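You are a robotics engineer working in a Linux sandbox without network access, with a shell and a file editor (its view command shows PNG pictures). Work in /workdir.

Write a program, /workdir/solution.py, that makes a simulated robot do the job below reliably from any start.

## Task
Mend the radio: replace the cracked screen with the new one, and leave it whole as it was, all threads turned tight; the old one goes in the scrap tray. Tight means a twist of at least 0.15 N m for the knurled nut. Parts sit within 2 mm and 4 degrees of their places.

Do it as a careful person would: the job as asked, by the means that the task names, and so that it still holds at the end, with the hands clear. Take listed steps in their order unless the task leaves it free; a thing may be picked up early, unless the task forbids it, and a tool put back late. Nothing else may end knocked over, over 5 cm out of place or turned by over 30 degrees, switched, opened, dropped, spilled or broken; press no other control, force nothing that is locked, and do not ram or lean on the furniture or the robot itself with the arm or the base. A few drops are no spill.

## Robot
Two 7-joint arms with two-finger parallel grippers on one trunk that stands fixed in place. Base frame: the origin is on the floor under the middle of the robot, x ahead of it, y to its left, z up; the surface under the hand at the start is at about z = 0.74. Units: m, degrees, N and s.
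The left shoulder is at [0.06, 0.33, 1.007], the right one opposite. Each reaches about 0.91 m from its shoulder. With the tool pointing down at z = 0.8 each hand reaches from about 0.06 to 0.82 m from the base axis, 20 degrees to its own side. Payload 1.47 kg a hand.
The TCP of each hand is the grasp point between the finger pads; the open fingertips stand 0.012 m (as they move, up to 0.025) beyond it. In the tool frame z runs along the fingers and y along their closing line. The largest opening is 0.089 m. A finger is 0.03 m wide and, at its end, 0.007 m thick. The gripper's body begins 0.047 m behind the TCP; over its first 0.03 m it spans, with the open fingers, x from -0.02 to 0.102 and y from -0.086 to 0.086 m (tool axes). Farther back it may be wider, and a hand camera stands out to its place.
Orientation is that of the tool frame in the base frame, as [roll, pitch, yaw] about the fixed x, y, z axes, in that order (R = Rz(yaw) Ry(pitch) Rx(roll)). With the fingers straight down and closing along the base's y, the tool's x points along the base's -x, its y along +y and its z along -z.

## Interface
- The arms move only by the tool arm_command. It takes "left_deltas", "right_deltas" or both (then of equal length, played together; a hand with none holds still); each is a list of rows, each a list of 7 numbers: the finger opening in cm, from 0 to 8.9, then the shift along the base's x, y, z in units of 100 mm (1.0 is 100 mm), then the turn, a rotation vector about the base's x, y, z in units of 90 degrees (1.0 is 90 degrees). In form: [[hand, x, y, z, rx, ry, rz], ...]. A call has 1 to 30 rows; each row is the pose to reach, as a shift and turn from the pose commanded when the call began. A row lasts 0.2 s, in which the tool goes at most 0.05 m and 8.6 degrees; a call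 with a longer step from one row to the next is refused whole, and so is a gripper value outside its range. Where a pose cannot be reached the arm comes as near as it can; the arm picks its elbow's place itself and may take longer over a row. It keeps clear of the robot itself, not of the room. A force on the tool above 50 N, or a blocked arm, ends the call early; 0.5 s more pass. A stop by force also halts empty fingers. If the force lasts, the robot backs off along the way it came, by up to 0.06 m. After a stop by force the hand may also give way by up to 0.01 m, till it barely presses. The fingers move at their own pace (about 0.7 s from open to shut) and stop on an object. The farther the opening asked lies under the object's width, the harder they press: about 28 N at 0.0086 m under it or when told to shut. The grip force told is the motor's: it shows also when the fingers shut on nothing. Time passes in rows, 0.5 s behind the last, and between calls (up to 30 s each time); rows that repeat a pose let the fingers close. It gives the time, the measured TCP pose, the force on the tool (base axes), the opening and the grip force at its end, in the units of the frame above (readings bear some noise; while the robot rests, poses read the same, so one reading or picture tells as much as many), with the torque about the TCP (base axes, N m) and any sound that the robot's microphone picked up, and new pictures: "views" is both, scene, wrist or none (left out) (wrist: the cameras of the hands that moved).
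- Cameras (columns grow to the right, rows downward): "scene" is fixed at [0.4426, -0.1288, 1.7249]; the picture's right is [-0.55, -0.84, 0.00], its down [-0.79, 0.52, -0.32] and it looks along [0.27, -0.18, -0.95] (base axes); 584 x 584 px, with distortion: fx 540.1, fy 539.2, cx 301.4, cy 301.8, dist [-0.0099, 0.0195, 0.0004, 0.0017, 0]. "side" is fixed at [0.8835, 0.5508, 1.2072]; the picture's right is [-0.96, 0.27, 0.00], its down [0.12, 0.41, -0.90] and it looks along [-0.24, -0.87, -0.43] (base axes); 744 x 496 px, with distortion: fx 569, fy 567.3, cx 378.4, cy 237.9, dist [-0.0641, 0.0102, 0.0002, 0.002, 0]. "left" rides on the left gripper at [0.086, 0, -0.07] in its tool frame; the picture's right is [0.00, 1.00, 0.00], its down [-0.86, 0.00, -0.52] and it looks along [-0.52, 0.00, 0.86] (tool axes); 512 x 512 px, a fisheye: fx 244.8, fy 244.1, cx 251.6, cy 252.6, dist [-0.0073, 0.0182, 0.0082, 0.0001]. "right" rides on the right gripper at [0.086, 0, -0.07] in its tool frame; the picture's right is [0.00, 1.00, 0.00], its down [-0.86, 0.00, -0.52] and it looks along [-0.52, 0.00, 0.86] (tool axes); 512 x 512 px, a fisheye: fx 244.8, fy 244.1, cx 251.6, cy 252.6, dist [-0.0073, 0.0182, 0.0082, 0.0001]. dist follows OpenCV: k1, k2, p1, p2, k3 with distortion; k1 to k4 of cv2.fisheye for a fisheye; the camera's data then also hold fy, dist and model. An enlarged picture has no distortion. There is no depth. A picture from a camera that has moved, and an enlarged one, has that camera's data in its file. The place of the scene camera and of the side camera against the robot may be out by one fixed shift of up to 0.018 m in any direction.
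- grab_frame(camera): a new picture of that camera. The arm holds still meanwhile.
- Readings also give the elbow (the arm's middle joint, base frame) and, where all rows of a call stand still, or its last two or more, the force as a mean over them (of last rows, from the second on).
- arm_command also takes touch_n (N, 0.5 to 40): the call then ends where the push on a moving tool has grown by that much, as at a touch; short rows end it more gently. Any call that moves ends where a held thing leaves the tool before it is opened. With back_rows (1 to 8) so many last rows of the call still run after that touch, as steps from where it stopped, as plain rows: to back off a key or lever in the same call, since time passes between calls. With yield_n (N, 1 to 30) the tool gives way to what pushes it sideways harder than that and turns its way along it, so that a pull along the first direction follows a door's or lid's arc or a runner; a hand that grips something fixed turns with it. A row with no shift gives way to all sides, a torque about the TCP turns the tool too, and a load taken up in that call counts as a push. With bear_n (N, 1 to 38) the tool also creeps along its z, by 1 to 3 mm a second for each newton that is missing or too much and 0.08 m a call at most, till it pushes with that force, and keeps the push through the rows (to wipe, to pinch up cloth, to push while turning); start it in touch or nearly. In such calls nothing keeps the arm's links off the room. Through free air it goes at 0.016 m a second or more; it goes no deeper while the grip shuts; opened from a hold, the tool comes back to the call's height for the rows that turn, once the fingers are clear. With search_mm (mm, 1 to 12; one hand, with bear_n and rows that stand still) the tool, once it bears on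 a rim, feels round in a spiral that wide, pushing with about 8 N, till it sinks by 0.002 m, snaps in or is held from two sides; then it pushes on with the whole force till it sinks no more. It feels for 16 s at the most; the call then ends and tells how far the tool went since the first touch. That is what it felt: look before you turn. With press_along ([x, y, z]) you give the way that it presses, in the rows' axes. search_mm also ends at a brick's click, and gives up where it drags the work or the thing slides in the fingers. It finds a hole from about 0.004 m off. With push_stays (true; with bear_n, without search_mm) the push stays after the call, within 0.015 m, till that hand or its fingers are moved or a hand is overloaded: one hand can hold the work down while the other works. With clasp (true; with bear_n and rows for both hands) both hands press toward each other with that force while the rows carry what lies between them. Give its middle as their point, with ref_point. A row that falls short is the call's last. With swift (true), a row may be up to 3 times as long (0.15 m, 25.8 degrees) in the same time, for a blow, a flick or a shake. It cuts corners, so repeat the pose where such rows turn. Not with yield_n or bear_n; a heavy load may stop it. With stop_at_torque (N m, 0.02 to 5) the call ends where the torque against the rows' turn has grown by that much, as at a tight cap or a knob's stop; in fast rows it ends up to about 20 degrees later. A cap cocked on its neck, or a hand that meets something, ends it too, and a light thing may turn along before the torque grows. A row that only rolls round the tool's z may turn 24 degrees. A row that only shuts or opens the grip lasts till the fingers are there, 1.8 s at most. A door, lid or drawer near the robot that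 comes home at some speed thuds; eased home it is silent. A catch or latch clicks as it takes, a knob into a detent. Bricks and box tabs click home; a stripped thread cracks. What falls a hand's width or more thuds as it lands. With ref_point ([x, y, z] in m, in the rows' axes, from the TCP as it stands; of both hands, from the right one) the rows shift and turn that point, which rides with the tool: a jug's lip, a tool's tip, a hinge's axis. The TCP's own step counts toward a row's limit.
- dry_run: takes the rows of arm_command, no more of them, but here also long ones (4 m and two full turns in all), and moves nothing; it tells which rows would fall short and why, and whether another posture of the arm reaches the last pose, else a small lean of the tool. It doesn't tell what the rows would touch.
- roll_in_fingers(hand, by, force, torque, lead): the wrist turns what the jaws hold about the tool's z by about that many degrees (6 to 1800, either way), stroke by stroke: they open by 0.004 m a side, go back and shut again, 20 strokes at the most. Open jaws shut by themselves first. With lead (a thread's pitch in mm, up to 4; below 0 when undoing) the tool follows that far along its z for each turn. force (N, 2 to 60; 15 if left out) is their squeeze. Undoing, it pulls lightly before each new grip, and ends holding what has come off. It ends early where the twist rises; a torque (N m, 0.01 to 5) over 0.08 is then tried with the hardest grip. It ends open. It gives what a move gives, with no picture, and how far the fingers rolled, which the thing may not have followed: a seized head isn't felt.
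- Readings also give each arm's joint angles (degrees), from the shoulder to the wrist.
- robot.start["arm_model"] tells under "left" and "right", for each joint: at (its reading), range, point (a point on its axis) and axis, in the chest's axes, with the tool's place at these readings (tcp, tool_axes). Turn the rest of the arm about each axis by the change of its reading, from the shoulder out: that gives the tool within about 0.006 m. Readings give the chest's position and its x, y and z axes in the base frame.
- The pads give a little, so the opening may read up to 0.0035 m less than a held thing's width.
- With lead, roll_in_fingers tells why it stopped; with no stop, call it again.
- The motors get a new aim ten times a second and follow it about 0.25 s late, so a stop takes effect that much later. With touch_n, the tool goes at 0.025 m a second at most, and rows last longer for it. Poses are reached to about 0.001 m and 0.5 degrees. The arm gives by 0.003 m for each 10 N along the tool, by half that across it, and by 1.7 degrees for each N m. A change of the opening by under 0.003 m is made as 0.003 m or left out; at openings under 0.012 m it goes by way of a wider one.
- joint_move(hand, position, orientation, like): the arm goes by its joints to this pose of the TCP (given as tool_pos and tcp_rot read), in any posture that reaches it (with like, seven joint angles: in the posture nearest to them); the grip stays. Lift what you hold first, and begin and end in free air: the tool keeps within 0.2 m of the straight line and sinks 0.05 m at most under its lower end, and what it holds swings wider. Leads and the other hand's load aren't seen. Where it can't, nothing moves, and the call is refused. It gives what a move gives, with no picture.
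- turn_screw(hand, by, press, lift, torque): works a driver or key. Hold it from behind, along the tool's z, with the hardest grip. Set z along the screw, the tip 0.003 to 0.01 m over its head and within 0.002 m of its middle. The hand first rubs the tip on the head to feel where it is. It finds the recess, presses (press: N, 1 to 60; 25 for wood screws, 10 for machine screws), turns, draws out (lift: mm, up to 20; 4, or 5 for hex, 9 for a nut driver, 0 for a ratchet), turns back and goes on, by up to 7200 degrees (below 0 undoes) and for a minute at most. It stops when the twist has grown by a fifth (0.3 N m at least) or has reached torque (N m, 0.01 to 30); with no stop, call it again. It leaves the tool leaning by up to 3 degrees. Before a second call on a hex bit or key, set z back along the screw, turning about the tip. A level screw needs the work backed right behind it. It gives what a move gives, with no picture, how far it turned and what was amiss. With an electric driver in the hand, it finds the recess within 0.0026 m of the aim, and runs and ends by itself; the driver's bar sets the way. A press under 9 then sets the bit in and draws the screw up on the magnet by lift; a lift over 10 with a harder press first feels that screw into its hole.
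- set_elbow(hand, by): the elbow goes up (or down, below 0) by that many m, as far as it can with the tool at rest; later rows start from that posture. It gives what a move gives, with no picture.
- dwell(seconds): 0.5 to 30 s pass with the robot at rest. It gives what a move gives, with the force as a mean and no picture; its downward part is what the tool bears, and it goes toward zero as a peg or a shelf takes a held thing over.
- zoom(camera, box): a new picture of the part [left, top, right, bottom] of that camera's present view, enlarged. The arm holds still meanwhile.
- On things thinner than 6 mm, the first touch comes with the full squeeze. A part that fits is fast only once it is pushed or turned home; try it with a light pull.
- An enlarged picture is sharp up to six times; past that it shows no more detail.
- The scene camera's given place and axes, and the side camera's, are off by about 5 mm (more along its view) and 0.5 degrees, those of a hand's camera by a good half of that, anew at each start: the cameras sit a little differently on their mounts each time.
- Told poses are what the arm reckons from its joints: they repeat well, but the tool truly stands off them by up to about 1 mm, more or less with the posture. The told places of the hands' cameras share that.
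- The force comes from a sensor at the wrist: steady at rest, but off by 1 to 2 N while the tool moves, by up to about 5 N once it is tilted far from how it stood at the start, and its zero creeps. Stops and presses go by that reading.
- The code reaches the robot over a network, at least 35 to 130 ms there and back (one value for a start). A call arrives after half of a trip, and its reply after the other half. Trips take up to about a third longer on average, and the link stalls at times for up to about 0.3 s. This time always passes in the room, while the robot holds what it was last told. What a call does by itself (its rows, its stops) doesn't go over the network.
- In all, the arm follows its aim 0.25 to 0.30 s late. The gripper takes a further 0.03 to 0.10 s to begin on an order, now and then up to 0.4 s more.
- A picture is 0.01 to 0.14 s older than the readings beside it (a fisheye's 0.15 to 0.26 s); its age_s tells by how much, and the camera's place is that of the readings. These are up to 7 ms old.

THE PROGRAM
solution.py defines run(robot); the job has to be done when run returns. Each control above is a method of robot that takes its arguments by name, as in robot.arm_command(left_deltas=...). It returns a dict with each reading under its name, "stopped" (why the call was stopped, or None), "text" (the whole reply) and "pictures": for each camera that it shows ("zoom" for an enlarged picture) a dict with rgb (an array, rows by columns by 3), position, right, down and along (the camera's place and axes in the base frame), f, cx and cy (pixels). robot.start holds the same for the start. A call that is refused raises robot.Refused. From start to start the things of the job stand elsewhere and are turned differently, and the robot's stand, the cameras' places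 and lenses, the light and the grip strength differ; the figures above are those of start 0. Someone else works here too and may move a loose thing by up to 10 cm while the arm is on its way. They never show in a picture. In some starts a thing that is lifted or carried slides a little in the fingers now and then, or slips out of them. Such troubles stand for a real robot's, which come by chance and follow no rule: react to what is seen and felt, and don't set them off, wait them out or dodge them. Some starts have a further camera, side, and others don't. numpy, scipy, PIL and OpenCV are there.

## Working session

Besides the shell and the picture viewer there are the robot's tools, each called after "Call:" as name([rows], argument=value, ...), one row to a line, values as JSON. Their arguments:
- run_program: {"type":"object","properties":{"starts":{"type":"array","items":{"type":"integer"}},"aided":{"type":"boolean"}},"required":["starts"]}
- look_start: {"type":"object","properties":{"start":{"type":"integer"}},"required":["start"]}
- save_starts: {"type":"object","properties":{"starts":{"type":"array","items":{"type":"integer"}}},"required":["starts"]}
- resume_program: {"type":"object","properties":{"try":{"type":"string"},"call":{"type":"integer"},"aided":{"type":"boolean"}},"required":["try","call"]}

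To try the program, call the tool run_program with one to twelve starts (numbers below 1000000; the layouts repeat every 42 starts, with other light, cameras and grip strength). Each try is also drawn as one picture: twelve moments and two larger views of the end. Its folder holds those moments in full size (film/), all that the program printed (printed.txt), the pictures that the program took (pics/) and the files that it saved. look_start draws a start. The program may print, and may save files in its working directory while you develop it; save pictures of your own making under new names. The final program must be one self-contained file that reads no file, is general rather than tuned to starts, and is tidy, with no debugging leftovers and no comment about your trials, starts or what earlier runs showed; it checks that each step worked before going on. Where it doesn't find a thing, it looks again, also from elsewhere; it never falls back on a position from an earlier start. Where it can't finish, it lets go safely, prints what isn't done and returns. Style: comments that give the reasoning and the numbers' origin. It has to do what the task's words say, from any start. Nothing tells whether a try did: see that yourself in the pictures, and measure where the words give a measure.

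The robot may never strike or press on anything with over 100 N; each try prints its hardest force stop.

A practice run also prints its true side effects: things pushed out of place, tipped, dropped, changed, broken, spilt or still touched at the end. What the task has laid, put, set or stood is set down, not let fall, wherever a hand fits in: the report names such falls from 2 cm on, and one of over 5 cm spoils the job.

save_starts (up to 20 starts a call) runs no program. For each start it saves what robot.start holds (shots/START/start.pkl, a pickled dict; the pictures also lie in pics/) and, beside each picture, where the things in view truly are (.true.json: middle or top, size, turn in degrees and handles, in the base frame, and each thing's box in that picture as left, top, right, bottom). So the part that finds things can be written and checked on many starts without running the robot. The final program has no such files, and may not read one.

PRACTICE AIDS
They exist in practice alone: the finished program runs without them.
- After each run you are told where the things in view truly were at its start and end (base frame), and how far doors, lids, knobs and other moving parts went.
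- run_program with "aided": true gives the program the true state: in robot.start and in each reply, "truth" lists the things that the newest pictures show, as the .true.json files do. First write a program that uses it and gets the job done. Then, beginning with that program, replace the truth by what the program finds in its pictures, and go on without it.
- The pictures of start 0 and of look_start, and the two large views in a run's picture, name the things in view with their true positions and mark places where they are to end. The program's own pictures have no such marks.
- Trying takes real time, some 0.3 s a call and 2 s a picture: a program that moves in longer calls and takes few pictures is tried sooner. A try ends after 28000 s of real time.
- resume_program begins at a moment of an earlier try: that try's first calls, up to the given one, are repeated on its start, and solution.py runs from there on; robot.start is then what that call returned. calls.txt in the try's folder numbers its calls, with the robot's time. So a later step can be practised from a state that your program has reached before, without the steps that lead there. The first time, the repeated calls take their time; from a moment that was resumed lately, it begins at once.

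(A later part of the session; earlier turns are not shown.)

```bash
cd /workdir && cat src/b_arm.py
```

```text
# ---------------------------------------------------------------- one arm

class Trouble(Exception):
    """A step went wrong; a fresh look and another try may mend it."""


# From the robot's description: the camera in the tool's axes, and how far the fingertips stand beyond the TCP at
# the openings used here.
CAMERA = pose(0.086, 0, -0.07, 90, 0, -31.2)
TIP = 0.024
CLEAR = TABLE + BODY.size[2] + 0.01  # fingertips and parts travel 1 cm over the sticks, the highest things about
ROOM = 17 * MM  # the fingers open by that much more than a thing's width: enough for a rough pose, and yet slim
HIGH = 0.97  # the TCP's height for wide pictures and for swinging the elbow round


def hand(x, y, z, yaw, tilt=0.0):
    """The tool pointing down, camera toward `yaw`, with the fingertips swung that way by `tilt`."""
    return pose(x, y, z, yaw, -tilt, 180)


def hand_boxes(tool, opening):
    """Boxes (pose, low corner, high corner) round the gripper's body, and round each finger's pad and linkage."""
    gap = opening / 2 - MM
    boxes = [(tool, np.array([-0.04, -0.086, -0.15]), np.array([0.04, 0.086, -0.047]))]
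    for T in (tool, tool @ pose(yaw=180)):
        boxes += [(T, np.array([-0.017, gap, -0.03]), np.array([0.017, gap + 0.015, 0.026])),
                  (T, np.array([-0.02, gap, -0.07]), np.array([0.02, gap + 0.041, -0.008]))]
    return boxes


class Arm:
    """An arm with its camera. `aim` is the commanded pose; a held `part` lies at `held` in the tool's axes."""

    def __init__(self, robot, readings, side):
        self.robot, self.readings, self.side = robot, readings, side
        self.sense = 1 if side == 'left' else -1  # the arms are mirror images
        self.shoulder = pose(0.06, 0.33 * self.sense, 1.007)
        self.aim, self.opening = self.tool, min(self.read('grip_width'), 0.089)
        self.part = self.held = self.width = self.idle_force = self.idle_twist = None
        self.mount = np.eye(4)
        self.first_view = View(robot.start['pictures'][side], self.camera, None, hand_boxes(self.tool, self.opening))

    def read(self, name):
        return self.readings[f'{self.side}_{name}']

    @property
    def tool(self):
        return pose(*self.read('tool_pos'), *self.read('tcp_rot')[::-1])

    @property
    def camera(self):
        return self.tool @ CAMERA @ self.mount

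    @property
    def wrist(self):
        """The last joint, which goes to 175 degrees either way. At 0 the camera points away from the shoulder."""
        return self.read('joint angles')[6]

    # ------------------------------------------------------------ where it can go

    def outward(self, T):
        """The direction from the shoulder to T."""
        x, y = (T - self.shoulder)[:2, 3]
        return np.degrees(np.arctan2(y, x))

    def reaches(self, T):
        """Whether the tool gets to T with the elbow and the last joint short of their ends, and not across the chest.

        By the arm's model the wrist's middle lies 0.247 m behind the TCP and 0.076 m off the tool's axis, and at
        most 0.65 m from the shoulder."""
        arm = self.shoulder[:3, 3] - apply(T, [0, 0, -0.247])
        axial = arm @ T[:3, 2]
        stretch = np.hypot(axial, np.sqrt(max(arm @ arm - axial ** 2, 0)) - 0.076)
        return stretch < 0.635 and abs(wrap(yaw_of(T) - self.outward(T))) < 150 and self.sense * T[1, 3] > -0.25

    def above(self, T, held=None):
        """T, raised if need be till the fingertips (4 mm lower when tilted) and the held part pass over the radio."""
        held = self.held if held is None else held
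        lowest = T[2, 3] - TIP - 4 * MM
        if held is not None:
            lowest = min(lowest, (T @ held)[2, 3])
        return moved(T, UP * max(CLEAR - lowest, 0))

    def serves(self, grasp, T):
        """Whether it can pick up or set down a part at T with this grasp."""
        return self.reaches(T @ grasp) and self.reaches(self.above(T @ grasp, inv(grasp)))

    def vantage(self, T):
        """A pose that looks toward T from high up and short of the instruction sheet, which leans behind the things."""
        away, outward = norm((T - self.shoulder)[:2, 3]), self.outward(T)
        out = min(away, 0.55)
        x, y, _ = apply(self.shoulder @ pose(yaw=outward), [out, 0, 0])
        return hand(x, y, HIGH, outward, np.degrees(np.arctan2(away - out, HIGH - TABLE)))

    def viewpoint(self, shape, T):
        """A near pose that shows the shape whole and clear of the fingers, tilted only as the reach asks, or None."""
        back, height = (0.015, 0.14) if shape.large else (0.04, 0.09)
        for tilt in range(0, 61, 5):
            P = hand(*T[:2, 3], T[2, 3] + shape.top, self.outward(T), tilt) @ pose(-back, 0, -height)
            P = P @ pose(z=(P - self.above(P))[2, 3] / np.cos(np.radians(tilt)))
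            if self.reaches(P):
                return P
        return None

    # ------------------------------------------------------------ moving

    def note(self, reply):
        """Takes in a reply. The pads give by 3.5 mm at most, so fingers that are shut further hold nothing."""
        self.readings.update(reply)
        stopped = reply['stopped'] or ''
        if self.part and ('left the tool' in stopped or self.read('grip_width') < self.width - 4 * MM):
            part, self.part = self.part, None
            part.pose, part.lost, self.held, self.aim = self.tool @ self.held, True, None, self.tool
            raise Trouble(f'the {part.name} slipped out of the fingers')
        return stopped

    def send(self, steps, **options):
        """Plays (shift, turn) steps from the commanded pose and keeps track of it. Returns why it stopped early."""
        rows = [np.r_[100 * self.opening, 10 * shift, turn / 90].tolist() for shift, turn in steps]
        stopped = self.note(self.robot.arm_command(**{f'{self.side}_deltas': rows}, **options))
        shift, turn = steps[-1]
        if "row's line" in stopped and shift.any():  # after a touch the aim stays on the line, as far as the tool got
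            self.aim = moved(self.aim, shift * ((self.tool - self.aim)[:3, 3] @ shift) / (shift @ shift))
        elif stopped or 'bear_n' in options:
            self.aim = self.tool
        else:
            self.aim = moved(self.aim, shift, turn)
        return stopped

    def move(self, T, step=0.04, rest=0, spin=0.0, **options):
        """Goes straight to T, turning by `spin` about the vertical on the way, and rests there for some rows.

        A row may turn by 8.6 degrees, and 22 rows of 8 keep a call's rotation vectors under half a turn."""
        start = self.aim
        shift, turn = (T - start)[:3, 3], rotvec(start, moved(T, STILL, -spin * UP))
        count = int(max(norm(shift) / step, (abs(spin) + norm(turn)) / 8)) + 1
        shares = np.r_[np.arange(1, count + 1) / count, np.ones(rest)]
        path = [moved(moved(start, shift * s, turn * s), STILL, spin * s * UP) for s in shares]
        for first in range(0, len(path), 22):
            steps = [((P - self.aim)[:3, 3], rotvec(self.aim, P)) for P in path[first:first + 22]]
            stopped = self.send(steps, **options)
            if stopped:
                return stopped
        return ''

    def rise(self, height, **options):
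        return self.move(moved(self.aim, UP * height), **options)

    def travel(self, T):
        """Goes to T, spinning whichever way round the last joint allows. Returns whether it got there."""
        spin = wrap(yaw_of(T) - yaw_of(self.aim))
        wrist = self.wrist + self.sense * (spin - self.outward(T) + self.outward(self.aim))
        if abs(wrist) > 180:
            spin -= self.sense * np.sign(wrist) * 360
        if self.move(T, step=0.025 if self.part else 0.04, rest=3, spin=spin):
            raise Trouble(f'the {self.side} arm met something on its way')
        # Poses are reached to about 1 mm and 0.5 degrees. Such a miss is mostly scatter, so only a third of it is
        # taken into the aim; a larger one means that the arm fell short.
        there = distance(T, self.tool) < 2 * MM and angle(T, self.tool) < 1.5
        self.aim = moved(T, 0.3 * (self.tool - T)[:3, 3], 0.3 * rotvec(T, self.tool)) if there else self.tool
        return there

    def twisted(self):
        """Near the shoulder the upper arm stands upright, and the arm may leave there with its elbow swung aside."""
        _, leaning, rolled, *_ = self.read('joint angles')
        return abs(leaning) > 30 and abs(rolled) > 80

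    def untwist(self):
        """Brings the elbow back on top by a move of the joints, high over the table since the tool may sag in it."""
        position = [0.5, 0.3 * self.sense, HIGH]
        self.travel(hand(*position, 0))
        self.note(self.robot.joint_move(hand=self.side, position=position, orientation=[180, 0, 0],
                                        like=[0, 0, 0, 115, 0, 65, 0]))
        self.aim = self.tool

    def go(self, T):
        """Gets clear of the things on the table, travels to T and settles there."""
        clear = self.above(self.aim)
        if clear[2, 3] > self.aim[2, 3] + 3 * MM:
            self.move(clear, step=0.015)
        far = distance(self.aim, T) > 0.05 and T[2, 3] <= HIGH
        if (self.travel(T) or self.travel(T)) and not (far and self.twisted()):
            return
        self.untwist()
        if not (self.travel(T) or self.travel(T)):
            raise Trouble(f'the {self.side} arm did not get where it was sent')

    def lower(self, T, force, step):
        """Goes down to T. Returns False if it meets something: twice at one height, as the moving sensor is noisy."""
        height = np.inf
        while self.move(T, step=step, touch_n=force):
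            if self.tool[2, 3] > height - 1.5 * MM:
                return False
            height = self.tool[2, 3]
        return True

    def feel_down(self, T, start, force):
        """Lowers a held part briskly till `start` over T, then gently till it touches or is 8 mm under T."""
        if self.lower(moved(T, start * UP), 4, 5 * MM):
            self.lower(moved(T, -8 * MM * UP), force, 2 * MM)

    def roll(self, degrees, per_row=23.9, **options):
        """Turns about the tool's axis, anticlockwise as seen from above; such a row may turn by 24 degrees."""
        count, axis = int(abs(degrees) / per_row) + 1, -self.aim[:3, 2]
        return self.send([(STILL, axis * degrees * (i + 1) / count) for i in range(count)], **options)

    def wind(self, wrist):
        """Rolls till the last joint is at about this angle; the other joints take on some 8 % of a roll."""
        self.roll(self.sense * (wrist - self.wrist) / 0.92)

    # ------------------------------------------------------------ the fingers

    def set_fingers(self, opening):
        self.opening = opening
        self.send([(STILL, STILL)])

    def open_for(self, width):
        """Has the fingers open, with the next move, for something that wide."""
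        self.width, self.opening = width, width + ROOM

    def open(self):
        self.set_fingers(self.width + ROOM)

    def shut_on(self, part):
        """Shuts the fingers, noting the sensor's zero first, since it creeps."""
        self.idle_force, self.idle_twist = self.read('ft_force')[2], self.read('moment')[2]
        self.set_fingers(0.0)
        if abs(self.read('grip_width') - self.width) > 3.5 * MM:
            self.open()
            raise Trouble(f'the fingers did not shut on the {part.name}')

    def hold(self, part):
        """Lifts the part that the fingers are shut on, slowly, so that it comes off its studs or out of its well."""
        self.part, self.held, part.fitted = part, inv(self.tool) @ part.pose, False
        self.move(self.above(self.aim), step=8 * MM)

    def let_go(self):
        part, self.part = self.part, None
        part.pose, self.held = self.tool @ self.held, None
        self.open()

    def tug(self):
        """Pulls on a nut, by 3 mm and by 3 more. Returns whether it is fast: a free one weighs under 0.5 N."""
        start = self.aim
        for _ in range(2):
            self.rise(3 * MM, rest=2)
            if self.read('ft_force')[2] < self.idle_force - 1.7:
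                self.move(start)
                return True
        return False

    # ------------------------------------------------------------ the camera

    def view(self, shape=None, T=None, margin=15 * MM, past_part=True):
        """A picture from the hand's camera, enlarged round the shape at T if one is given."""
        blockers, first = hand_boxes(self.tool, self.read('grip_width')), self.first_view
        if self.part and past_part:
            size = self.part.shape.size * [0.5, 0.5, 1] + 2 * MM
            blockers.append((self.tool @ self.held, size * [-1, -1, 0], size))
        if shape is None:
            picture = self.robot.grab_frame(camera=self.side)['pictures'][self.side]
        else:
            # The box keeps off the fisheye's rim, and is at least a sixth of its 512 pixels: more is no sharper.
            rim = np.concatenate([loop.levels + loop.normals * margin for loop in shape.loops], None).reshape(-1, 3)
            pixels = np.clip(View(first.picture, self.camera, first.mat).project(apply(T, rim)), 50, 462)
            middle, half = (pixels.max(0) + pixels.min(0)) / 2, max(np.ptp(pixels, axis=0).max() / 2, 43)
            box = np.clip(np.r_[middle - half, middle + half], 0, 512).astype(int).tolist()
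            picture = self.robot.zoom(camera=self.side, box=box)['pictures']['zoom']
        return View(picture, self.camera, first.mat, blockers)
```

```bash
cd /workdir && sed -n 1,330p src/c_job.py
```

```text
# ---------------------------------------------------------------- the things and how they are held

PITCH = 1 * MM
THREAD = 2100  # a nut runs for nearly six turns between its seat and the plain tip of its stud
STROKE = 300  # of the last joint's 350 degrees
TIGHT = 0.2  # N m: the 0.15 asked for, and a third more for the sensor's error
AREA = (0.6, -0.1), (0.4, 0.65)  # the middle and the half sizes of the table's part that is searched


class Thing:
    """`pose` is where it was last seen or put, and `spot` a place on the mat that is kept free for it."""

    def __init__(self, name, shape):
        self.name, self.shape = name, shape
        self.pose = self.spot = None
        self.fitted = self.lost = False

    def heights(self):
        return [TABLE]


class Part(Thing):
    """A part of the radio. All in mm: its `seat` there, how far over that it first meets its guides (`entry`), the
    `block` that the fingers take (at `grip_y`), and how far over its underside the fingertips stay (`tips`).

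    `yaws` are the camera's directions in the grasps that leave room for the fingers in the radio."""

    def __init__(self, name, shape, seat, entry, block, tips, yaws, grip_y=0, fitted=True):
        super().__init__(name, shape)
        self.home, self.block = pose(*np.array(seat) * MM), np.array(block) * MM
        self.entry, self.tips, self.grip_y = entry * MM, tips * MM, grip_y * MM
        self.yaws, self.fitted = yaws, fitted
        self.turned = 0  # how far a nut is undone

    @property
    def seat(self):
        return self.home @ pose(z=PITCH * np.clip(self.turned, 0, THREAD) / 360)

    def heights(self):
        """Where its underside may be: in its seat, on the table or, after a fall, on top of anything."""
        if self.lost:
            return TABLE + np.arange(0, BODY.size[2], 15 * MM)
        return [TABLE + self.fitted * self.seat[2, 3]]

    def grasp(self, yaw, tilt):
        """The tool's pose in the part's axes; tilted fingers are raised, since one of their corners dips."""
        return hand(0, self.grip_y, self.tips + 0.01 * np.sin(np.radians(tilt)), yaw, tilt) @ pose(z=-TIP)

    def width(self, grasp):
        return norm(grasp[:2, 1] * self.block)


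class Job:
    def __init__(self, robot):
        self.robot, readings = robot, dict(robot.start)
        self.arms = self.right, self.left = Arm(robot, readings, 'right'), Arm(robot, readings, 'left')
        self.parked = set()
        self.body, self.tray = Thing('radio', BODY), Thing('scrap tray', TRAY)
        self.nuts = [Part(f'{side} nut', NUT, (x, -50, 42), 5, (24.3, 24.3), 4, range(0, 360, 30))
                     for side, x in (('left', -64), ('right', 64))]
        self.plate = Part('face plate', PLATE, (0, 0, 26), 13, (14.1, 22), 20, (90, -90), grip_y=4)
        self.frame = Part('screen frame', FRAME, (0, -46, 26), 14, (65, 45), 3, (0, 180))
        self.old, self.new = (Part(name, SCREEN, (0, -46, 21), 5, (52, 31.8), 8, (0, 180), fitted=fitted)
                              for name, fitted in (('cracked screen', True), ('new screen', False)))
        self.parts = [*self.nuts, self.plate, self.frame, self.old, self.new]
        self.things = [self.body, self.tray, *self.parts]
        self.ground = grid(*AREA, TABLE, 5 * MM)
        self.mat = np.zeros(self.ground.shape[:2], bool)
        for view in (View(robot.start['pictures']['scene']), self.right.first_view, self.left.first_view):
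            self.note_mat(view)

    # ------------------------------------------------------------ room to work

    def park(self, arm):
        """Takes the hand up and aside, out of the other's way and of the scene camera's view of the things."""
        if arm not in self.parked:
            place = 0.33, 0.45 * arm.sense, 1.05
            arm.go(hand(*place, arm.outward(pose(*place)) + np.clip(arm.sense * arm.wrist, -140, 140)))
            self.parked.add(arm)

    def use(self, arm):
        self.park(self.left if arm is self.right else self.right)
        self.parked.discard(arm)
        return arm

    def note_mat(self, view):
        self.mat |= view.colours(self.ground) == 'mat'
        return view

    def away_from(self, T):
        return norm((self.ground - T[:3, 3])[..., :2], axis=-1)

    def free_spot(self, part, near, usable):
        """The place nearest to `near` with bare mat round it, of those that are usable.

        It should leave 3 cm round the part and room for the gripper (8.5 cm); each cm less counts as 10 cm of way."""
        mat = cv2.medianBlur(self.mat.astype(np.uint8), 3)
        room = cv2.distanceTransform(np.pad(mat, 1), cv2.DIST_L2, 5)[1:-1, 1:-1] * 5 * MM
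        for thing in self.things:
            for T in (thing.pose, thing.spot):
                if thing is not part and T is not None and not thing.fitted:
                    room = np.minimum(room, self.away_from(T) - thing.shape.radius)
        want = max(part.shape.radius + 0.03, 0.085)
        cost, enough = self.away_from(near) + 10 * np.maximum(want - room, 0), room > want - 0.03
        for place in self.ground[enough][cost[enough].argsort()]:
            if usable(pose(*place)):
                return pose(*place)
        raise Trouble(f'there is no free place for the {part.name}')

    # ------------------------------------------------------------ finding things

    def twin_at(self, thing, T):
        """Whether T is the known place of the other nut or screen."""
        return any(other is not thing and other.shape is thing.shape and other.pose is not None
                   and distance(other.pose, T) < thing.shape.size[2] for other in self.parts)

    def sight(self, arm, thing, guess, half):
        """Fits the thing within `half` of the guess, in an enlarged picture from where the hand is."""
        shape, view = thing.shape, arm.view(thing.shape, guess, half)
        fits = [recognise(view, shape, level(guess, z), half) for z in thing.heights()]
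        if thing.lost:  # it may lean on something; the tilt of a small thing is unsure by up to 10 degrees from here
            fits = [fit_askew(view, shape, T, 10) for _, T in sorted(fits, key=lambda found: -found[0])[:3]]
        return best_of((support, T) for support, T in fits if not self.twin_at(thing, T) and
                       (shape is not SCREEN or support < SURE or cracked(view, T) == (thing is self.old)))

    def suggested(self, view, thing, centre, half):
        """Places in a wide picture that have the thing's colour and outline, and that pass a look from afar.

        The hand doesn't go near them before that, as some are drawings on the instruction sheet, which it could hit."""
        roughs = [rough for z in thing.heights()[::2]
                  for rough in candidates(self.note_mat(view), thing.shape, z, centre, half, 4)]
        tried = []
        for score, rough in sorted(roughs, key=lambda found: -found[0]):
            if score > 0.25 and not self.twin_at(thing, rough) and all(distance(rough, T) > 0.04 for T in tried):
                tried.append(rough)
                self.use(self.right).go(self.right.vantage(rough))
                support, T = self.sight(self.right, thing, rough, 0.04)
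                if support > LIKELY:
                    yield T

    def guesses(self, thing):
        """Where the thing may be: where it was, within a good 10 cm of that, and then anywhere on the table."""
        arm = self.right
        if thing.pose is not None:
            last = level(thing.pose, np.median(thing.heights()))
            yield last
            self.use(arm).go(arm.vantage(last))
            yield from self.suggested(arm.view(), thing, last[:2, 3], (0.14, 0.14))
        for each in self.arms:
            self.park(each)
        yield from self.suggested(View(self.robot.grab_frame(camera='scene')['pictures']['scene']), thing, *AREA)
        for middle in product((0.7, 0.45), (-0.45, -0.1, 0.25)):
            self.use(arm).go(arm.vantage(pose(*middle, TABLE)))
            yield from self.suggested(arm.view(), thing, middle, (0.2, 0.22))

    def look(self, thing, T):
        """Looks closely at where the thing is thought to be. Returns its pose, or None if it isn't there.

        A thing that shows over 1 cm off may be cut by the picture's edge, and is looked at again."""
        for _ in range(3):
            arm = next((arm for arm in self.arms if arm.viewpoint(thing.shape, T) is not None), None)
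            if arm is None:
                break
            self.use(arm).go(arm.viewpoint(thing.shape, T))
            guess, (support, T) = T, self.sight(arm, thing, T, 0.03)
            if support < LIKELY / 2:
                break
            if distance(T, guess) < 0.01:
                return T if support > (LIKELY if thing.shape.large or thing.shape is FRAME else SURE) else None
        return None

    def find(self, thing):
        for guess in self.guesses(thing):
            T = self.look(thing, guess)
            if T is not None:
                thing.pose = T
                return T
        raise Trouble(f'the {thing.name} is nowhere to be seen')

    def radio_face(self):
        """What shows of the radio, and where that sits on its body."""
        return (self.plate, self.plate.seat) if self.plate.fitted else (self.body, np.eye(4))

    def place_radio(self, T):
        self.body.pose = T
        for part in self.parts:
            if part.fitted:
                part.pose = T @ part.seat

    def find_radio(self):
        face, seat = self.radio_face()
        self.place_radio(self.find(face) @ inv(seat))

    def locate(self, part):
        if part.fitted:
            self.find_radio()
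        else:
            self.find(part)

    def confirm(self, arm, thing):
        """The thing's pose measured once more, from where the hand hovers: someone may have moved it meanwhile."""
        view = arm.view(thing.shape, thing.pose)
        if thing.lost:
            support, T = fit_askew(view, thing.shape, thing.pose, 5)
        else:
            support, T = best_of(fit(view, thing.shape, thing.pose, UNTILTED, spans) for spans in (NEAR, WIDE))
        if support < LIKELY:
            raise Trouble(f'the {thing.name} is not where it should be')
        return T

    def confirm_radio(self, arm):
        face, seat = self.radio_face()
        self.place_radio(self.confirm(arm, face) @ inv(seat))

    def calibrate(self):
        """Finds the radio, and from four pictures of it the true seat of the right hand's camera."""
        self.find_radio()
        arm, sightings, plate = self.use(self.right), [], level(self.plate.pose, *self.plate.heights())
        outward = arm.outward(plate)
        for turn, back in ((-110, 0), (0, 0.06), (0, 0), (110, 0)):
            places = [moved(hand(*plate[:3, 3], outward + turn), apply(pose(yaw=outward), [-more, 0, 0.15]))
                      for more in back + np.arange(0, 0.2, 0.01)]
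            arm.go(next(filter(arm.reaches, places), places[-1]))
            view = arm.view(PLATE, plate)
            _, rough = fit(view, PLATE, plate, UNTILTED, (8, 6, 4))
            support, seen = fit(view, PLATE, rough, (5, 5, 5, 1, 1, 1), NEAR)
            if support < LIKELY:
                raise Trouble('the radio is not where it should be')
            sightings.append((view.camera, seen))
            self.note_mat(arm.view())
        mount, misfit = camera_seat(sightings, plate[2, 3])
        if misfit > 5:
            raise Trouble('the pictures of the radio disagree')
        arm.mount = mount

    def survey(self):
        """Finds the other things, and keeps the nearest large place for the face plate before the nuts take it."""
        self.find(self.tray)
        self.find(self.new)
        turn = pose(yaw=yaw_of(self.body.pose))
        self.plate.spot = self.free_spot(self.plate, self.body.pose,
                                         lambda T: bool(self.grasps(self.right, self.plate, [T @ turn], 0)))

    # ------------------------------------------------------------ taking and setting down

    @staticmethod
    def grasps(arm, part, places, most_tilt, turns=(0,)):
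        """The grasps with which the arm reaches the part at all these places, the least tilted and turned first."""
        ahead = arm.outward(places[0]) - yaw_of(places[0])
        options = (part.grasp(yaw + turn, tilt) for tilt, turn in product(range(0, most_tilt + 1, 5), turns)
                   for yaw in sorted(part.yaws, key=lambda yaw: abs(wrap(yaw + turn - ahead))))
        return [grasp for grasp in options if all(arm.serves(grasp, T) for T in places)]

    def clashes(self, part, grasp):
        """How many points of other things the open hand would come down on, by over 3 mm, at a loose part."""
        if part.fitted:
            return 0
        tops = np.concatenate([apply(thing.pose, thing.shape.tops) for thing in self.things
                               if thing is not part and thing.pose is not None]) - 3 * MM * UP
        boxes = hand_boxes(part.pose @ grasp, part.width(grasp) + ROOM)
        return sum((abs(apply(inv(T), tops) - (low + high) / 2) < (high - low) / 2).all(1).sum()
                   for T, low, high in boxes)

    def pick(self, arm, part, grasp):
        self.use(arm).open_for(part.width(grasp))
        arm.go(arm.above(part.pose @ grasp))
        part.pose = self.confirm(arm, part)
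        arm.go(arm.above(part.pose @ grasp))
        if not arm.lower(part.pose @ grasp, 5, 5 * MM):
            raise Trouble(f'something is in the way of the fingers at the {part.name}')
        arm.shut_on(part)
        arm.hold(part)
        self.measure_hold(arm)

    def pick_anyhow(self, part):
        """Picks the part up with whichever hand and grasp clears the other things best. Returns that arm."""
        options = [(arm, grasp) for most_tilt, arm in product((20, 55), self.arms)
                   for grasp in self.grasps(arm, part, [part.pose], most_tilt, (0,) if part.fitted else (0, 90))]
        if not options:
            raise Trouble(f'the {part.name} is out of reach')
        arm, grasp = min(options, key=lambda option: self.clashes(part, option[1]))
        self.pick(arm, part, grasp)
        return arm

    @staticmethod
    def measure_hold(arm):
        """Measures how the part lies in the fingers, since it may have slid. Returns whether that worked."""
        shape, expected = arm.part.shape, arm.tool @ arm.held
        doubt = np.degrees(0.8 * MM / shape.radius)  # a fit is good for that much at the corners
        support, T = fit_askew(arm.view(shape, expected, past_part=False), shape, expected, doubt)
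        if support > LIKELY:
            arm.held = inv(arm.tool) @ T
        return support > LIKELY

    def set_down(self, arm, T):
        part = arm.part
        arm.go(arm.above(T @ inv(arm.held)))
        sure = self.measure_hold(arm)
        tool = T @ inv(arm.held)
        arm.go(arm.above(tool))
        arm.feel_down(tool, 12 * MM, 2.5)
        part.spot = None
        if sure and arm.tool[2, 3] > tool[2, 3] + 10 * MM:  # more than it slides, and less than any thing's height
            self.mat[self.away_from(T) < part.shape.radius] = False
            raise Trouble(f'the {part.name} met something on its way down')
        arm.let_go()
        part.pose, part.lost = T, not sure
        arm.move(arm.above(arm.aim), step=0.02)

    def set_aside(self, arm):
        part, grasp = arm.part, inv(arm.held)
        turn = pose(yaw=yaw_of(arm.tool @ arm.held))
        if part.spot is None or not arm.serves(grasp, part.spot @ turn):
            part.spot = self.free_spot(part, arm.tool, lambda T: arm.serves(grasp, T @ turn))
        self.set_down(arm, part.spot @ turn)

    def relay(self, part, taker, near):
        """Lays the part where `taker` gets it with an upright hand, and as near to `near` as that allows."""
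        arm = self.pick_anyhow(part)
        grasp = inv(arm.held)

        def lying(T):
            T = T @ pose(yaw=taker.outward(T) - part.yaws[0])
            return min((T, T @ pose(yaw=180)), key=lambda P: abs(wrap(yaw_of(P @ grasp) - arm.outward(P))))

        def usable(T):
            return arm.serves(grasp, lying(T)) and bool(self.grasps(taker, part, [lying(T)], 0))
```

```bash
cd /workdir && sed -n 331,600p src/c_job.py; cat dev/hook.py; cat build.sh
```

```text
        self.set_down(arm, lying(self.free_spot(part, near, usable)))
        self.find(part)

    def in_tray(self, T):
        """Whether T lies on the tray's floor (124 x 94 mm, 4 mm up), with room for half a small part round it."""
        return (abs(apply(inv(self.tray.pose), T[:3, 3])) < [0.052, 0.037, 0.009]).all()

    def rescue(self, part):
        """Finds a part that has fallen and, unless it lies flat on the mat or on its own stud, puts it on the mat."""
        T = self.find(part)
        if part in self.nuts and self.plate.fitted and distance(T, self.body.pose @ part.seat) < 3 * MM:
            part.fitted, part.lost = True, False
        elif abs(T[2, 3] - TABLE) < 2.5 * MM and lean(T, np.eye(4)) < 5 and not self.in_tray(T):
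            part.lost = False
        else:
            self.set_aside(self.pick_anyhow(part))

    def free_hands(self):
        for arm in self.arms:
            if arm.part:
                self.set_aside(arm)
            elif arm.opening == 0:
                arm.open()

    def recover(self):
        """Brings about the state that every step begins from: empty hands, and each part in its seat or on the mat."""
        self.free_hands()
        for part in self.parts:
            if part.lost:
                self.rescue(part)

    # ------------------------------------------------------------ the nuts

    def on_nut(self, nut, yaw):
        return self.body.pose @ nut.seat @ nut.grasp(yaw - yaw_of(self.body.pose), 0)

    def grip_nut(self, nut, wrist):
        """Takes a nut on its stud, with the last joint wound to this angle so that a whole stroke is free."""
        self.find_radio()
        arm = self.use(self.right)
        arm.open_for(nut.block[0])
        arm.go(arm.above(self.on_nut(nut, arm.outward(nut.pose))))
        arm.wind(wrist)
        self.confirm_radio(arm)
        tool = self.on_nut(nut, yaw_of(arm.aim))
        arm.go(arm.above(tool))
        if not arm.lower(tool, 5, 5 * MM):
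            raise Trouble(f'something is in the way of the fingers at the {nut.name}')
        arm.shut_on(nut)
        return arm

    def regrip(self, arm, nut, degrees):
        """Rolls back for another stroke, and follows the nut along its thread."""
        arm.open()
        arm.roll(degrees)
        arm.move(self.on_nut(nut, yaw_of(arm.aim)))
        arm.shut_on(nut)

    @staticmethod
    def lift_nut(arm, nut):
        nut.turned, nut.pose = THREAD, arm.tool @ inv(nut.grasp(0, 0))
        arm.hold(nut)
        arm.wind(0)

    def unscrew(self, nut):
        if not nut.fitted:
            return
        arm = self.grip_nut(nut, 140)
        for _ in range(2 * THREAD // STROKE):
            arm.roll(STROKE)
            nut.turned += STROKE
            if nut.turned >= THREAD and not arm.tug():
                self.lift_nut(arm, nut)
                self.set_aside(arm)
                return
            self.regrip(arm, nut, -STROKE)
        raise Trouble(f'the {nut.name} does not come off')

    def catch_thread(self, arm, nut):
        """The first stroke, under a light push since the shutting fingers lift a loose nut by up to 2 mm."""
        arm.lower(moved(arm.aim, -4 * MM * UP), 3, 2 * MM)
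        arm.rise(-MM)
        arm.roll(-STROKE)
        if not arm.tug():
            self.lift_nut(arm, nut)
            raise Trouble(f'the {nut.name} did not catch its thread')
        nut.turned = THREAD - STROKE
        self.regrip(arm, nut, STROKE)

    def screw_on(self, nut):
        """Runs the nut down till the twist rises, then goes on in small steps and reads the twist at rest each time."""
        self.install(nut)
        arm = self.grip_nut(nut, -140)
        if nut.turned >= THREAD:
            self.catch_thread(arm, nut)
        room, firm, feel = STROKE, 0, 0
        while firm < 2:
            if nut.turned < -3 * STROKE:
                nut.turned = 0
                raise Trouble(f'the {nut.name} does not come tight')
            if room < 6:
                self.regrip(arm, nut, STROKE - room)
                room = STROKE
            before = yaw_of(arm.aim)
            if feel:  # a stop comes late and lets the twist off; 8 steps take that up again, or show it was false
                arm.roll(-6)
                twist = arm.read('moment')[2] - arm.idle_twist
                firm += twist >= TIGHT
                feel = 8 if twist > TIGHT / 2 else feel - 1
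            elif arm.roll(-room, 23.9 if nut.turned > 3 * STROKE else 12, stop_at_torque=TIGHT):
                feel = 8
            turn = (before - yaw_of(arm.aim) + 20) % 360 - 20
            room, nut.turned = room - turn, nut.turned - turn
        arm.open()
        if nut.turned > 3 * STROKE:  # the thread may catch up to a turn early or late, but no more
            self.unscrew(nut)
            raise Trouble(f'the {nut.name} jammed on its way down')

    # ------------------------------------------------------------ the other parts

    def remove(self, part):
        if part.fitted:
            self.find_radio()
            self.set_aside(self.pick_anyhow(part))

    def bin_place(self, arm, grasp):
        """How the screen is to lie on the tray's floor, 4 mm up, so that the hand points straight out from its arm."""
        return pose(*self.tray.pose[:2, 3], TABLE + 4 * MM, arm.outward(self.tray.pose) - yaw_of(grasp))

    def bin_grasp(self, arm):
        """A grasp that gets the cracked screen into the tray, or None. In the radio there is no room to tilt."""
        screen = self.old
        options = [grasp for grasp in self.grasps(arm, screen, [screen.pose], 0 if screen.fitted else 55)
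                   if arm.serves(grasp, self.bin_place(arm, grasp))]
        return min(options, key=partial(self.clashes, screen), default=None)

    def scrap(self):
        screen, tray = self.old, self.tray
        self.find(tray)
        self.locate(screen)
        if self.in_tray(screen.pose):
            return
        # The right hand gets 0.72 m out with little tilt; beyond that the nearer arm carries it.
        arm = min(self.arms, key=lambda arm: max(distance(arm.shoulder, tray.pose), 0.72))
        if self.bin_grasp(arm) is None or screen.fitted and arm is self.left:
            self.relay(screen, arm, tray.pose)
        grasp = self.bin_grasp(arm)
        if grasp is None:
            raise Trouble('the scrap tray is out of reach')
        self.pick(arm, screen, grasp)
        arm.go(arm.above(self.bin_place(arm, inv(arm.held)) @ inv(arm.held)))
        tray.pose = self.confirm(arm, tray)
        self.set_down(arm, self.bin_place(arm, inv(arm.held)))
        if not self.in_tray(self.find(screen)):
            raise Trouble('the cracked screen does not show in the tray')

    def fitting_grasp(self, part):
        """A clear grasp for the right hand and the part's place in the radio's axes, turned least; or None.

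        The hand stays upright so as to clear the sticks; only the plate's high lug allows some tilt."""
        places = [part.seat @ pose(yaw=yaw) for yaw in range(0, 360, part.shape.period or 30)]
        places.sort(key=lambda place: angle(self.body.pose @ place, part.pose))
        for place in places:
            for grasp in self.grasps(self.right, part, [part.pose, self.body.pose @ place], 15 * (part is self.plate)):
                if not self.clashes(part, grasp):
                    return grasp, place
        return None

    def install(self, part):
        if part.fitted:
            return
        arm = self.right
        self.find_radio()
        self.find(part)
        if self.fitting_grasp(part) is None:
            self.relay(part, arm, self.body.pose)
        choice = self.fitting_grasp(part)
        if choice is None:
            raise Trouble(f'the hand cannot take the {part.name} to its seat')
        grasp, place = choice
        self.pick(arm, part, grasp)

        # The radio is measured past the held part; the plate has to stand back by 10 cm for that.
        hover = arm.above(self.body.pose @ place @ inv(arm.held))
        arm.go(hover @ pose(-0.1 * (part is self.plate)))
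        self.confirm_radio(arm)
        seat = self.body.pose @ place
        arm.go(arm.above(seat @ inv(arm.held)))
        if not self.measure_hold(arm):
            raise Trouble(f'the {part.name} cannot be made out in the fingers')
        self.insert(arm, seat)

        # Till it has been seen in its seat, it counts as fallen.
        part.pose, part.lost = seat, True
        arm.move(arm.above(arm.aim), step=0.02)
        seen = self.confirm(arm, part)
        if distance(seen, seat) > 3 * MM or lean(seen, seat) > (10 if part in self.nuts else 4):
            raise Trouble(f'the {part.name} does not sit in its seat')
        part.fitted, part.lost = True, False

    @staticmethod
    def insert(arm, seat):
        """Lowers the held part into its seat, feeling round for it if it stops on a rim, and lets go of it there."""
        part, tool = arm.part, seat @ inv(arm.held)
        arm.go(arm.above(tool))
        arm.feel_down(tool, part.entry + 4 * MM, 3)
        for _ in range(3):
            if not 2 * MM < (arm.tool - tool)[2, 3] < part.entry + 3 * MM:
                break
            arm.send([(STILL, STILL)] * 5, bear_n=5, search_mm=3, press_along=[0, 0, -1])
        if (arm.tool - tool)[2, 3] > 2 * MM:
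            raise Trouble(f'the {part.name} does not go into its seat')
        arm.let_go()

    # ------------------------------------------------------------ the whole job

    def steps(self):
        yield 'find the radio', self.calibrate
        yield 'find the scrap tray and the new screen', self.survey
        for nut in self.nuts:
            yield f'unscrew the {nut.name}', partial(self.unscrew, nut)
        for part in (self.plate, self.frame):
            yield f'take out the {part.name}', partial(self.remove, part)
        yield 'put the cracked screen in the scrap tray', self.scrap
        for part in (self.new, self.frame, self.plate):
            yield f'fit the {part.name}', partial(self.install, part)
        for nut in self.nuts:
            yield f'screw the {nut.name} on tight', partial(self.screw_on, nut)
        yield 'see that the cracked screen still lies in the tray', self.scrap

    def attempt(self, name, *actions):
        """Does the actions in turn, and begins again after trouble, up to six times. Returns whether they got done."""
        for _ in range(6):
            try:
                for action in actions:
                    action()
                return True
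            except (Trouble, self.robot.Refused) as trouble:
                print(f'{name}: {trouble}')
        return False

    def withdraw(self, arm):
        """Parks the arm. What it could not set aside, it first lowers onto whatever is under it."""
        if arm.part:
            arm.lower(moved(arm.aim, UP * (TABLE - arm.aim[2, 3])), 3, 2 * MM)
            arm.let_go()
        self.park(arm)


def run(robot):
    job = Job(robot)
    steps = list(job.steps())
    while steps and job.attempt(steps[0][0], job.recover, steps[0][1]):
        print(f'done: {steps.pop(0)[0]}')
    job.attempt('free the hands', job.free_hands)
    for arm in job.arms:
        job.attempt(f'take the {arm.side} hand away', partial(job.withdraw, arm))
    print('not done: ' + '; '.join(name for name, _ in steps) if steps else 'the radio is mended')


# ======== development hook
import time as _time, pickle as _pickle, traceback as _tb, sys as _sys, os as _os
np.set_printoptions(precision=2, suppress=True, linewidth=220)
_S = dict(n=0, job=None, depth=0)
_NAMES = {id(v): k for k, v in list(globals().items()) if isinstance(v, Shape)}
_print = print
def print(*a):
    with open('log.txt', 'a') as f: _print(*a, file=f)
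    if not str(a[0]).startswith(('  ', 'done')): _print(*a)
def _show(T): return 'None' if T is None else '(%.1f %.1f %.1f | %.1f %.1f %.1f)' % (*(T[:3, 3] * 1000), *Rotation.from_matrix(T[:3, :3]).as_euler('xyz', degrees=True))
def _log(*a): print('  [%6.1f #%d]' % (_S['job'].right.readings['clock'] if _S['job'] else 0, _S['n']), *a)
def _caller():
    f = _sys._getframe(2)
    while f.f_code.co_name.startswith(('<', 'best_of', '_')): f = f.f_back
    return f.f_code.co_name + '<' + f.f_back.f_code.co_name
def _draw(view, shape, P, q):
    if hasattr(view, 'number') and q >= getattr(view, 'best', -1):
        view.best = q
        im = (255 * np.clip(view.picture['rgb'] / 255 * 1.5, 0, 1) ** .8).astype(np.uint8)[..., ::-1].copy()
        pts, ac, fo, c, off = match_edges(view, shape, P, MM)
        for p, cc, o in zip(view.project(apply(P, pts)), c, off):
            cv2.circle(im, tuple(np.round(p * 8).astype(int)), 8, (0, 255, 0) if cc > CONTRAST and abs(o) < .6 * MM else (0, 0, 255), -1, cv2.LINE_AA, 3)
        cv2.imwrite('f%04d.jpg' % view.number, im)
def _wrap(fn, tag):
    def g(view, shape, T, *a):
        _S['depth'] += 1
        try: q, P = fn(view, shape, T, *a)
        finally: _S['depth'] -= 1
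        if not _S['depth']:
            _log(tag, _NAMES.get(id(shape)), _caller(), _show(P), 'd', _show(inv(T) @ P), 'q %.2f' % q, 'pic', getattr(view, 'number', '-'))
            _draw(view, shape, P, q)
        return q, P
    return g
fit, fit_askew, recognise = _wrap(fit, 'fit'), _wrap(fit_askew, 'askew'), _wrap(recognise, 'recog')
_cand = candidates
def candidates(view, shape, z, centre, half, count):
    r = _cand(view, shape, z, centre, half, count)
    if not _S['depth']: _log('cand', _NAMES.get(id(shape)), ' '.join('%.2f(%d %d %d)' % (s, *T[:3, 3] * 1000) for s, T in r))
    return r
_view = Arm.view
def _v(self, *a, **k):
    v = _view(self, *a, **k); v.number = _S['n']
    _pickle.dump(dict(picture={k: x for k, x in v.picture.items() if k != 'rgb'}, png=cv2.imencode('.png', v.picture['rgb'])[1], camera=v.camera, mat=v.mat, blockers=v.blockers, tool=self.tool), open('v%04d.pkl' % v.number, 'wb'))
    return v
Arm.view = _v
class _Robot:
    def __init__(s, r): s._r, s.start, s.Refused = r, r.start, r.Refused
    def __getattr__(s, name):
        def call(**k):
            _S['n'] += 1
            r = getattr(s._r, name)(**k)
            if name in ('arm_command', 'joint_move', 'roll_in_fingers'):
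                h = k.get('hand') or ('left' if 'left_deltas' in k else 'right'); rows = k.get(h + '_deltas', [[0] * 7])
                opts = {a: b for a, b in k.items() if 'deltas' not in a}
                j = r[h + '_joint angles']
                print('    [%6.1f #%d]' % (r['clock'], _S['n']), h[0], _sys._getframe(2).f_code.co_name, len(rows), np.array(rows[-1]) * [1, 100, 100, 100, 90, 90, 90], opts or '', '->', np.array(r[h + '_tool_pos']) * 1000, r[h + '_tcp_rot'], 'F', r[h + '_ft_force'], 'Mz', r[h + '_moment'][2], 'w', r[h + '_grip_width'], 'g', r[h + '_gripper_force'], 'j', '%d %d %d %d' % (j[0], j[1], j[2], j[6]), '|', ' / '.join(r['text'].split('chest axes')[1].split('\n')[1:])[:330].replace("the force on the tool changed by as much as was asked; the commanded pose now lies on the row's line, as far along as the tool got", 'TOUCH'))
            return r
        return call
_init = Job.__init__
def _i(self, robot): _init(self, robot); _S['job'] = self
Job.__init__ = _i
_cal = camera_seat
def camera_seat(s, z):
    m, r = _cal(s, z); _log('mount', _show(m), 'misfit %.1f' % r); return m, r
_spot = Job.free_spot
def _fs(self, part, near, usable):
    T = _spot(self, part, near, usable); _log('spot', part.name, _show(T))
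    im = cv2.cvtColor(self.mat.astype(np.uint8) * 120, cv2.COLOR_GRAY2BGR)
    for t, P in [(t, P) for t in self.things for P in (t.pose, t.spot) if P is not None] + [(part, T)]:
        cv2.circle(im, tuple(np.round((P[1::-1, 3] - self.ground[0, 0, 1::-1]) / .005).astype(int)), int(t.shape.radius / .005), (0, 0, 255) if P is T else (0, 255, 255))
    cv2.imwrite('spot%04d.png' % _S['n'], im[::-1, ::-1])
    return T
Job.free_spot = _fs
_att = Job.attempt
def _a(self, name, *actions):
    _log('step', name)
    st = dict(name=name, mat=np.packbits(self.mat), things=[{k: v for k, v in vars(t).items() if k in ('pose', 'spot', 'fitted', 'lost', 'turned')} for t in self.things],
              arms=[dict(mount=a.mount, aim=a.aim, opening=a.opening, width=a.width, mat=a.first_view.mat) for a in self.arms], parked=[a.side for a in self.parked])
    _pickle.dump(st, open('state%04d.pkl' % _S['n'], 'wb'))
    return _att(self, name, *actions)
Job.attempt = _a
_run = run
def run(robot):
    try: _run(_Robot(robot))
    except Exception: print(_tb.format_exc())
    print('END clock', _S['job'].right.readings['clock'], 'calls', _S['n'])
#!/bin/bash
# usage: build.sh [dev] [extra file]
cd /workdir
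cat src/a_vision.py src/b_arm.py src/c_job.py > src/all.py
if [ "$1" = dev ]; then cat src/all.py dev/hook.py $2 > solution.py; else cp src/all.py solution.py; fi
python -c "import solution" && wc -l solution.py
```

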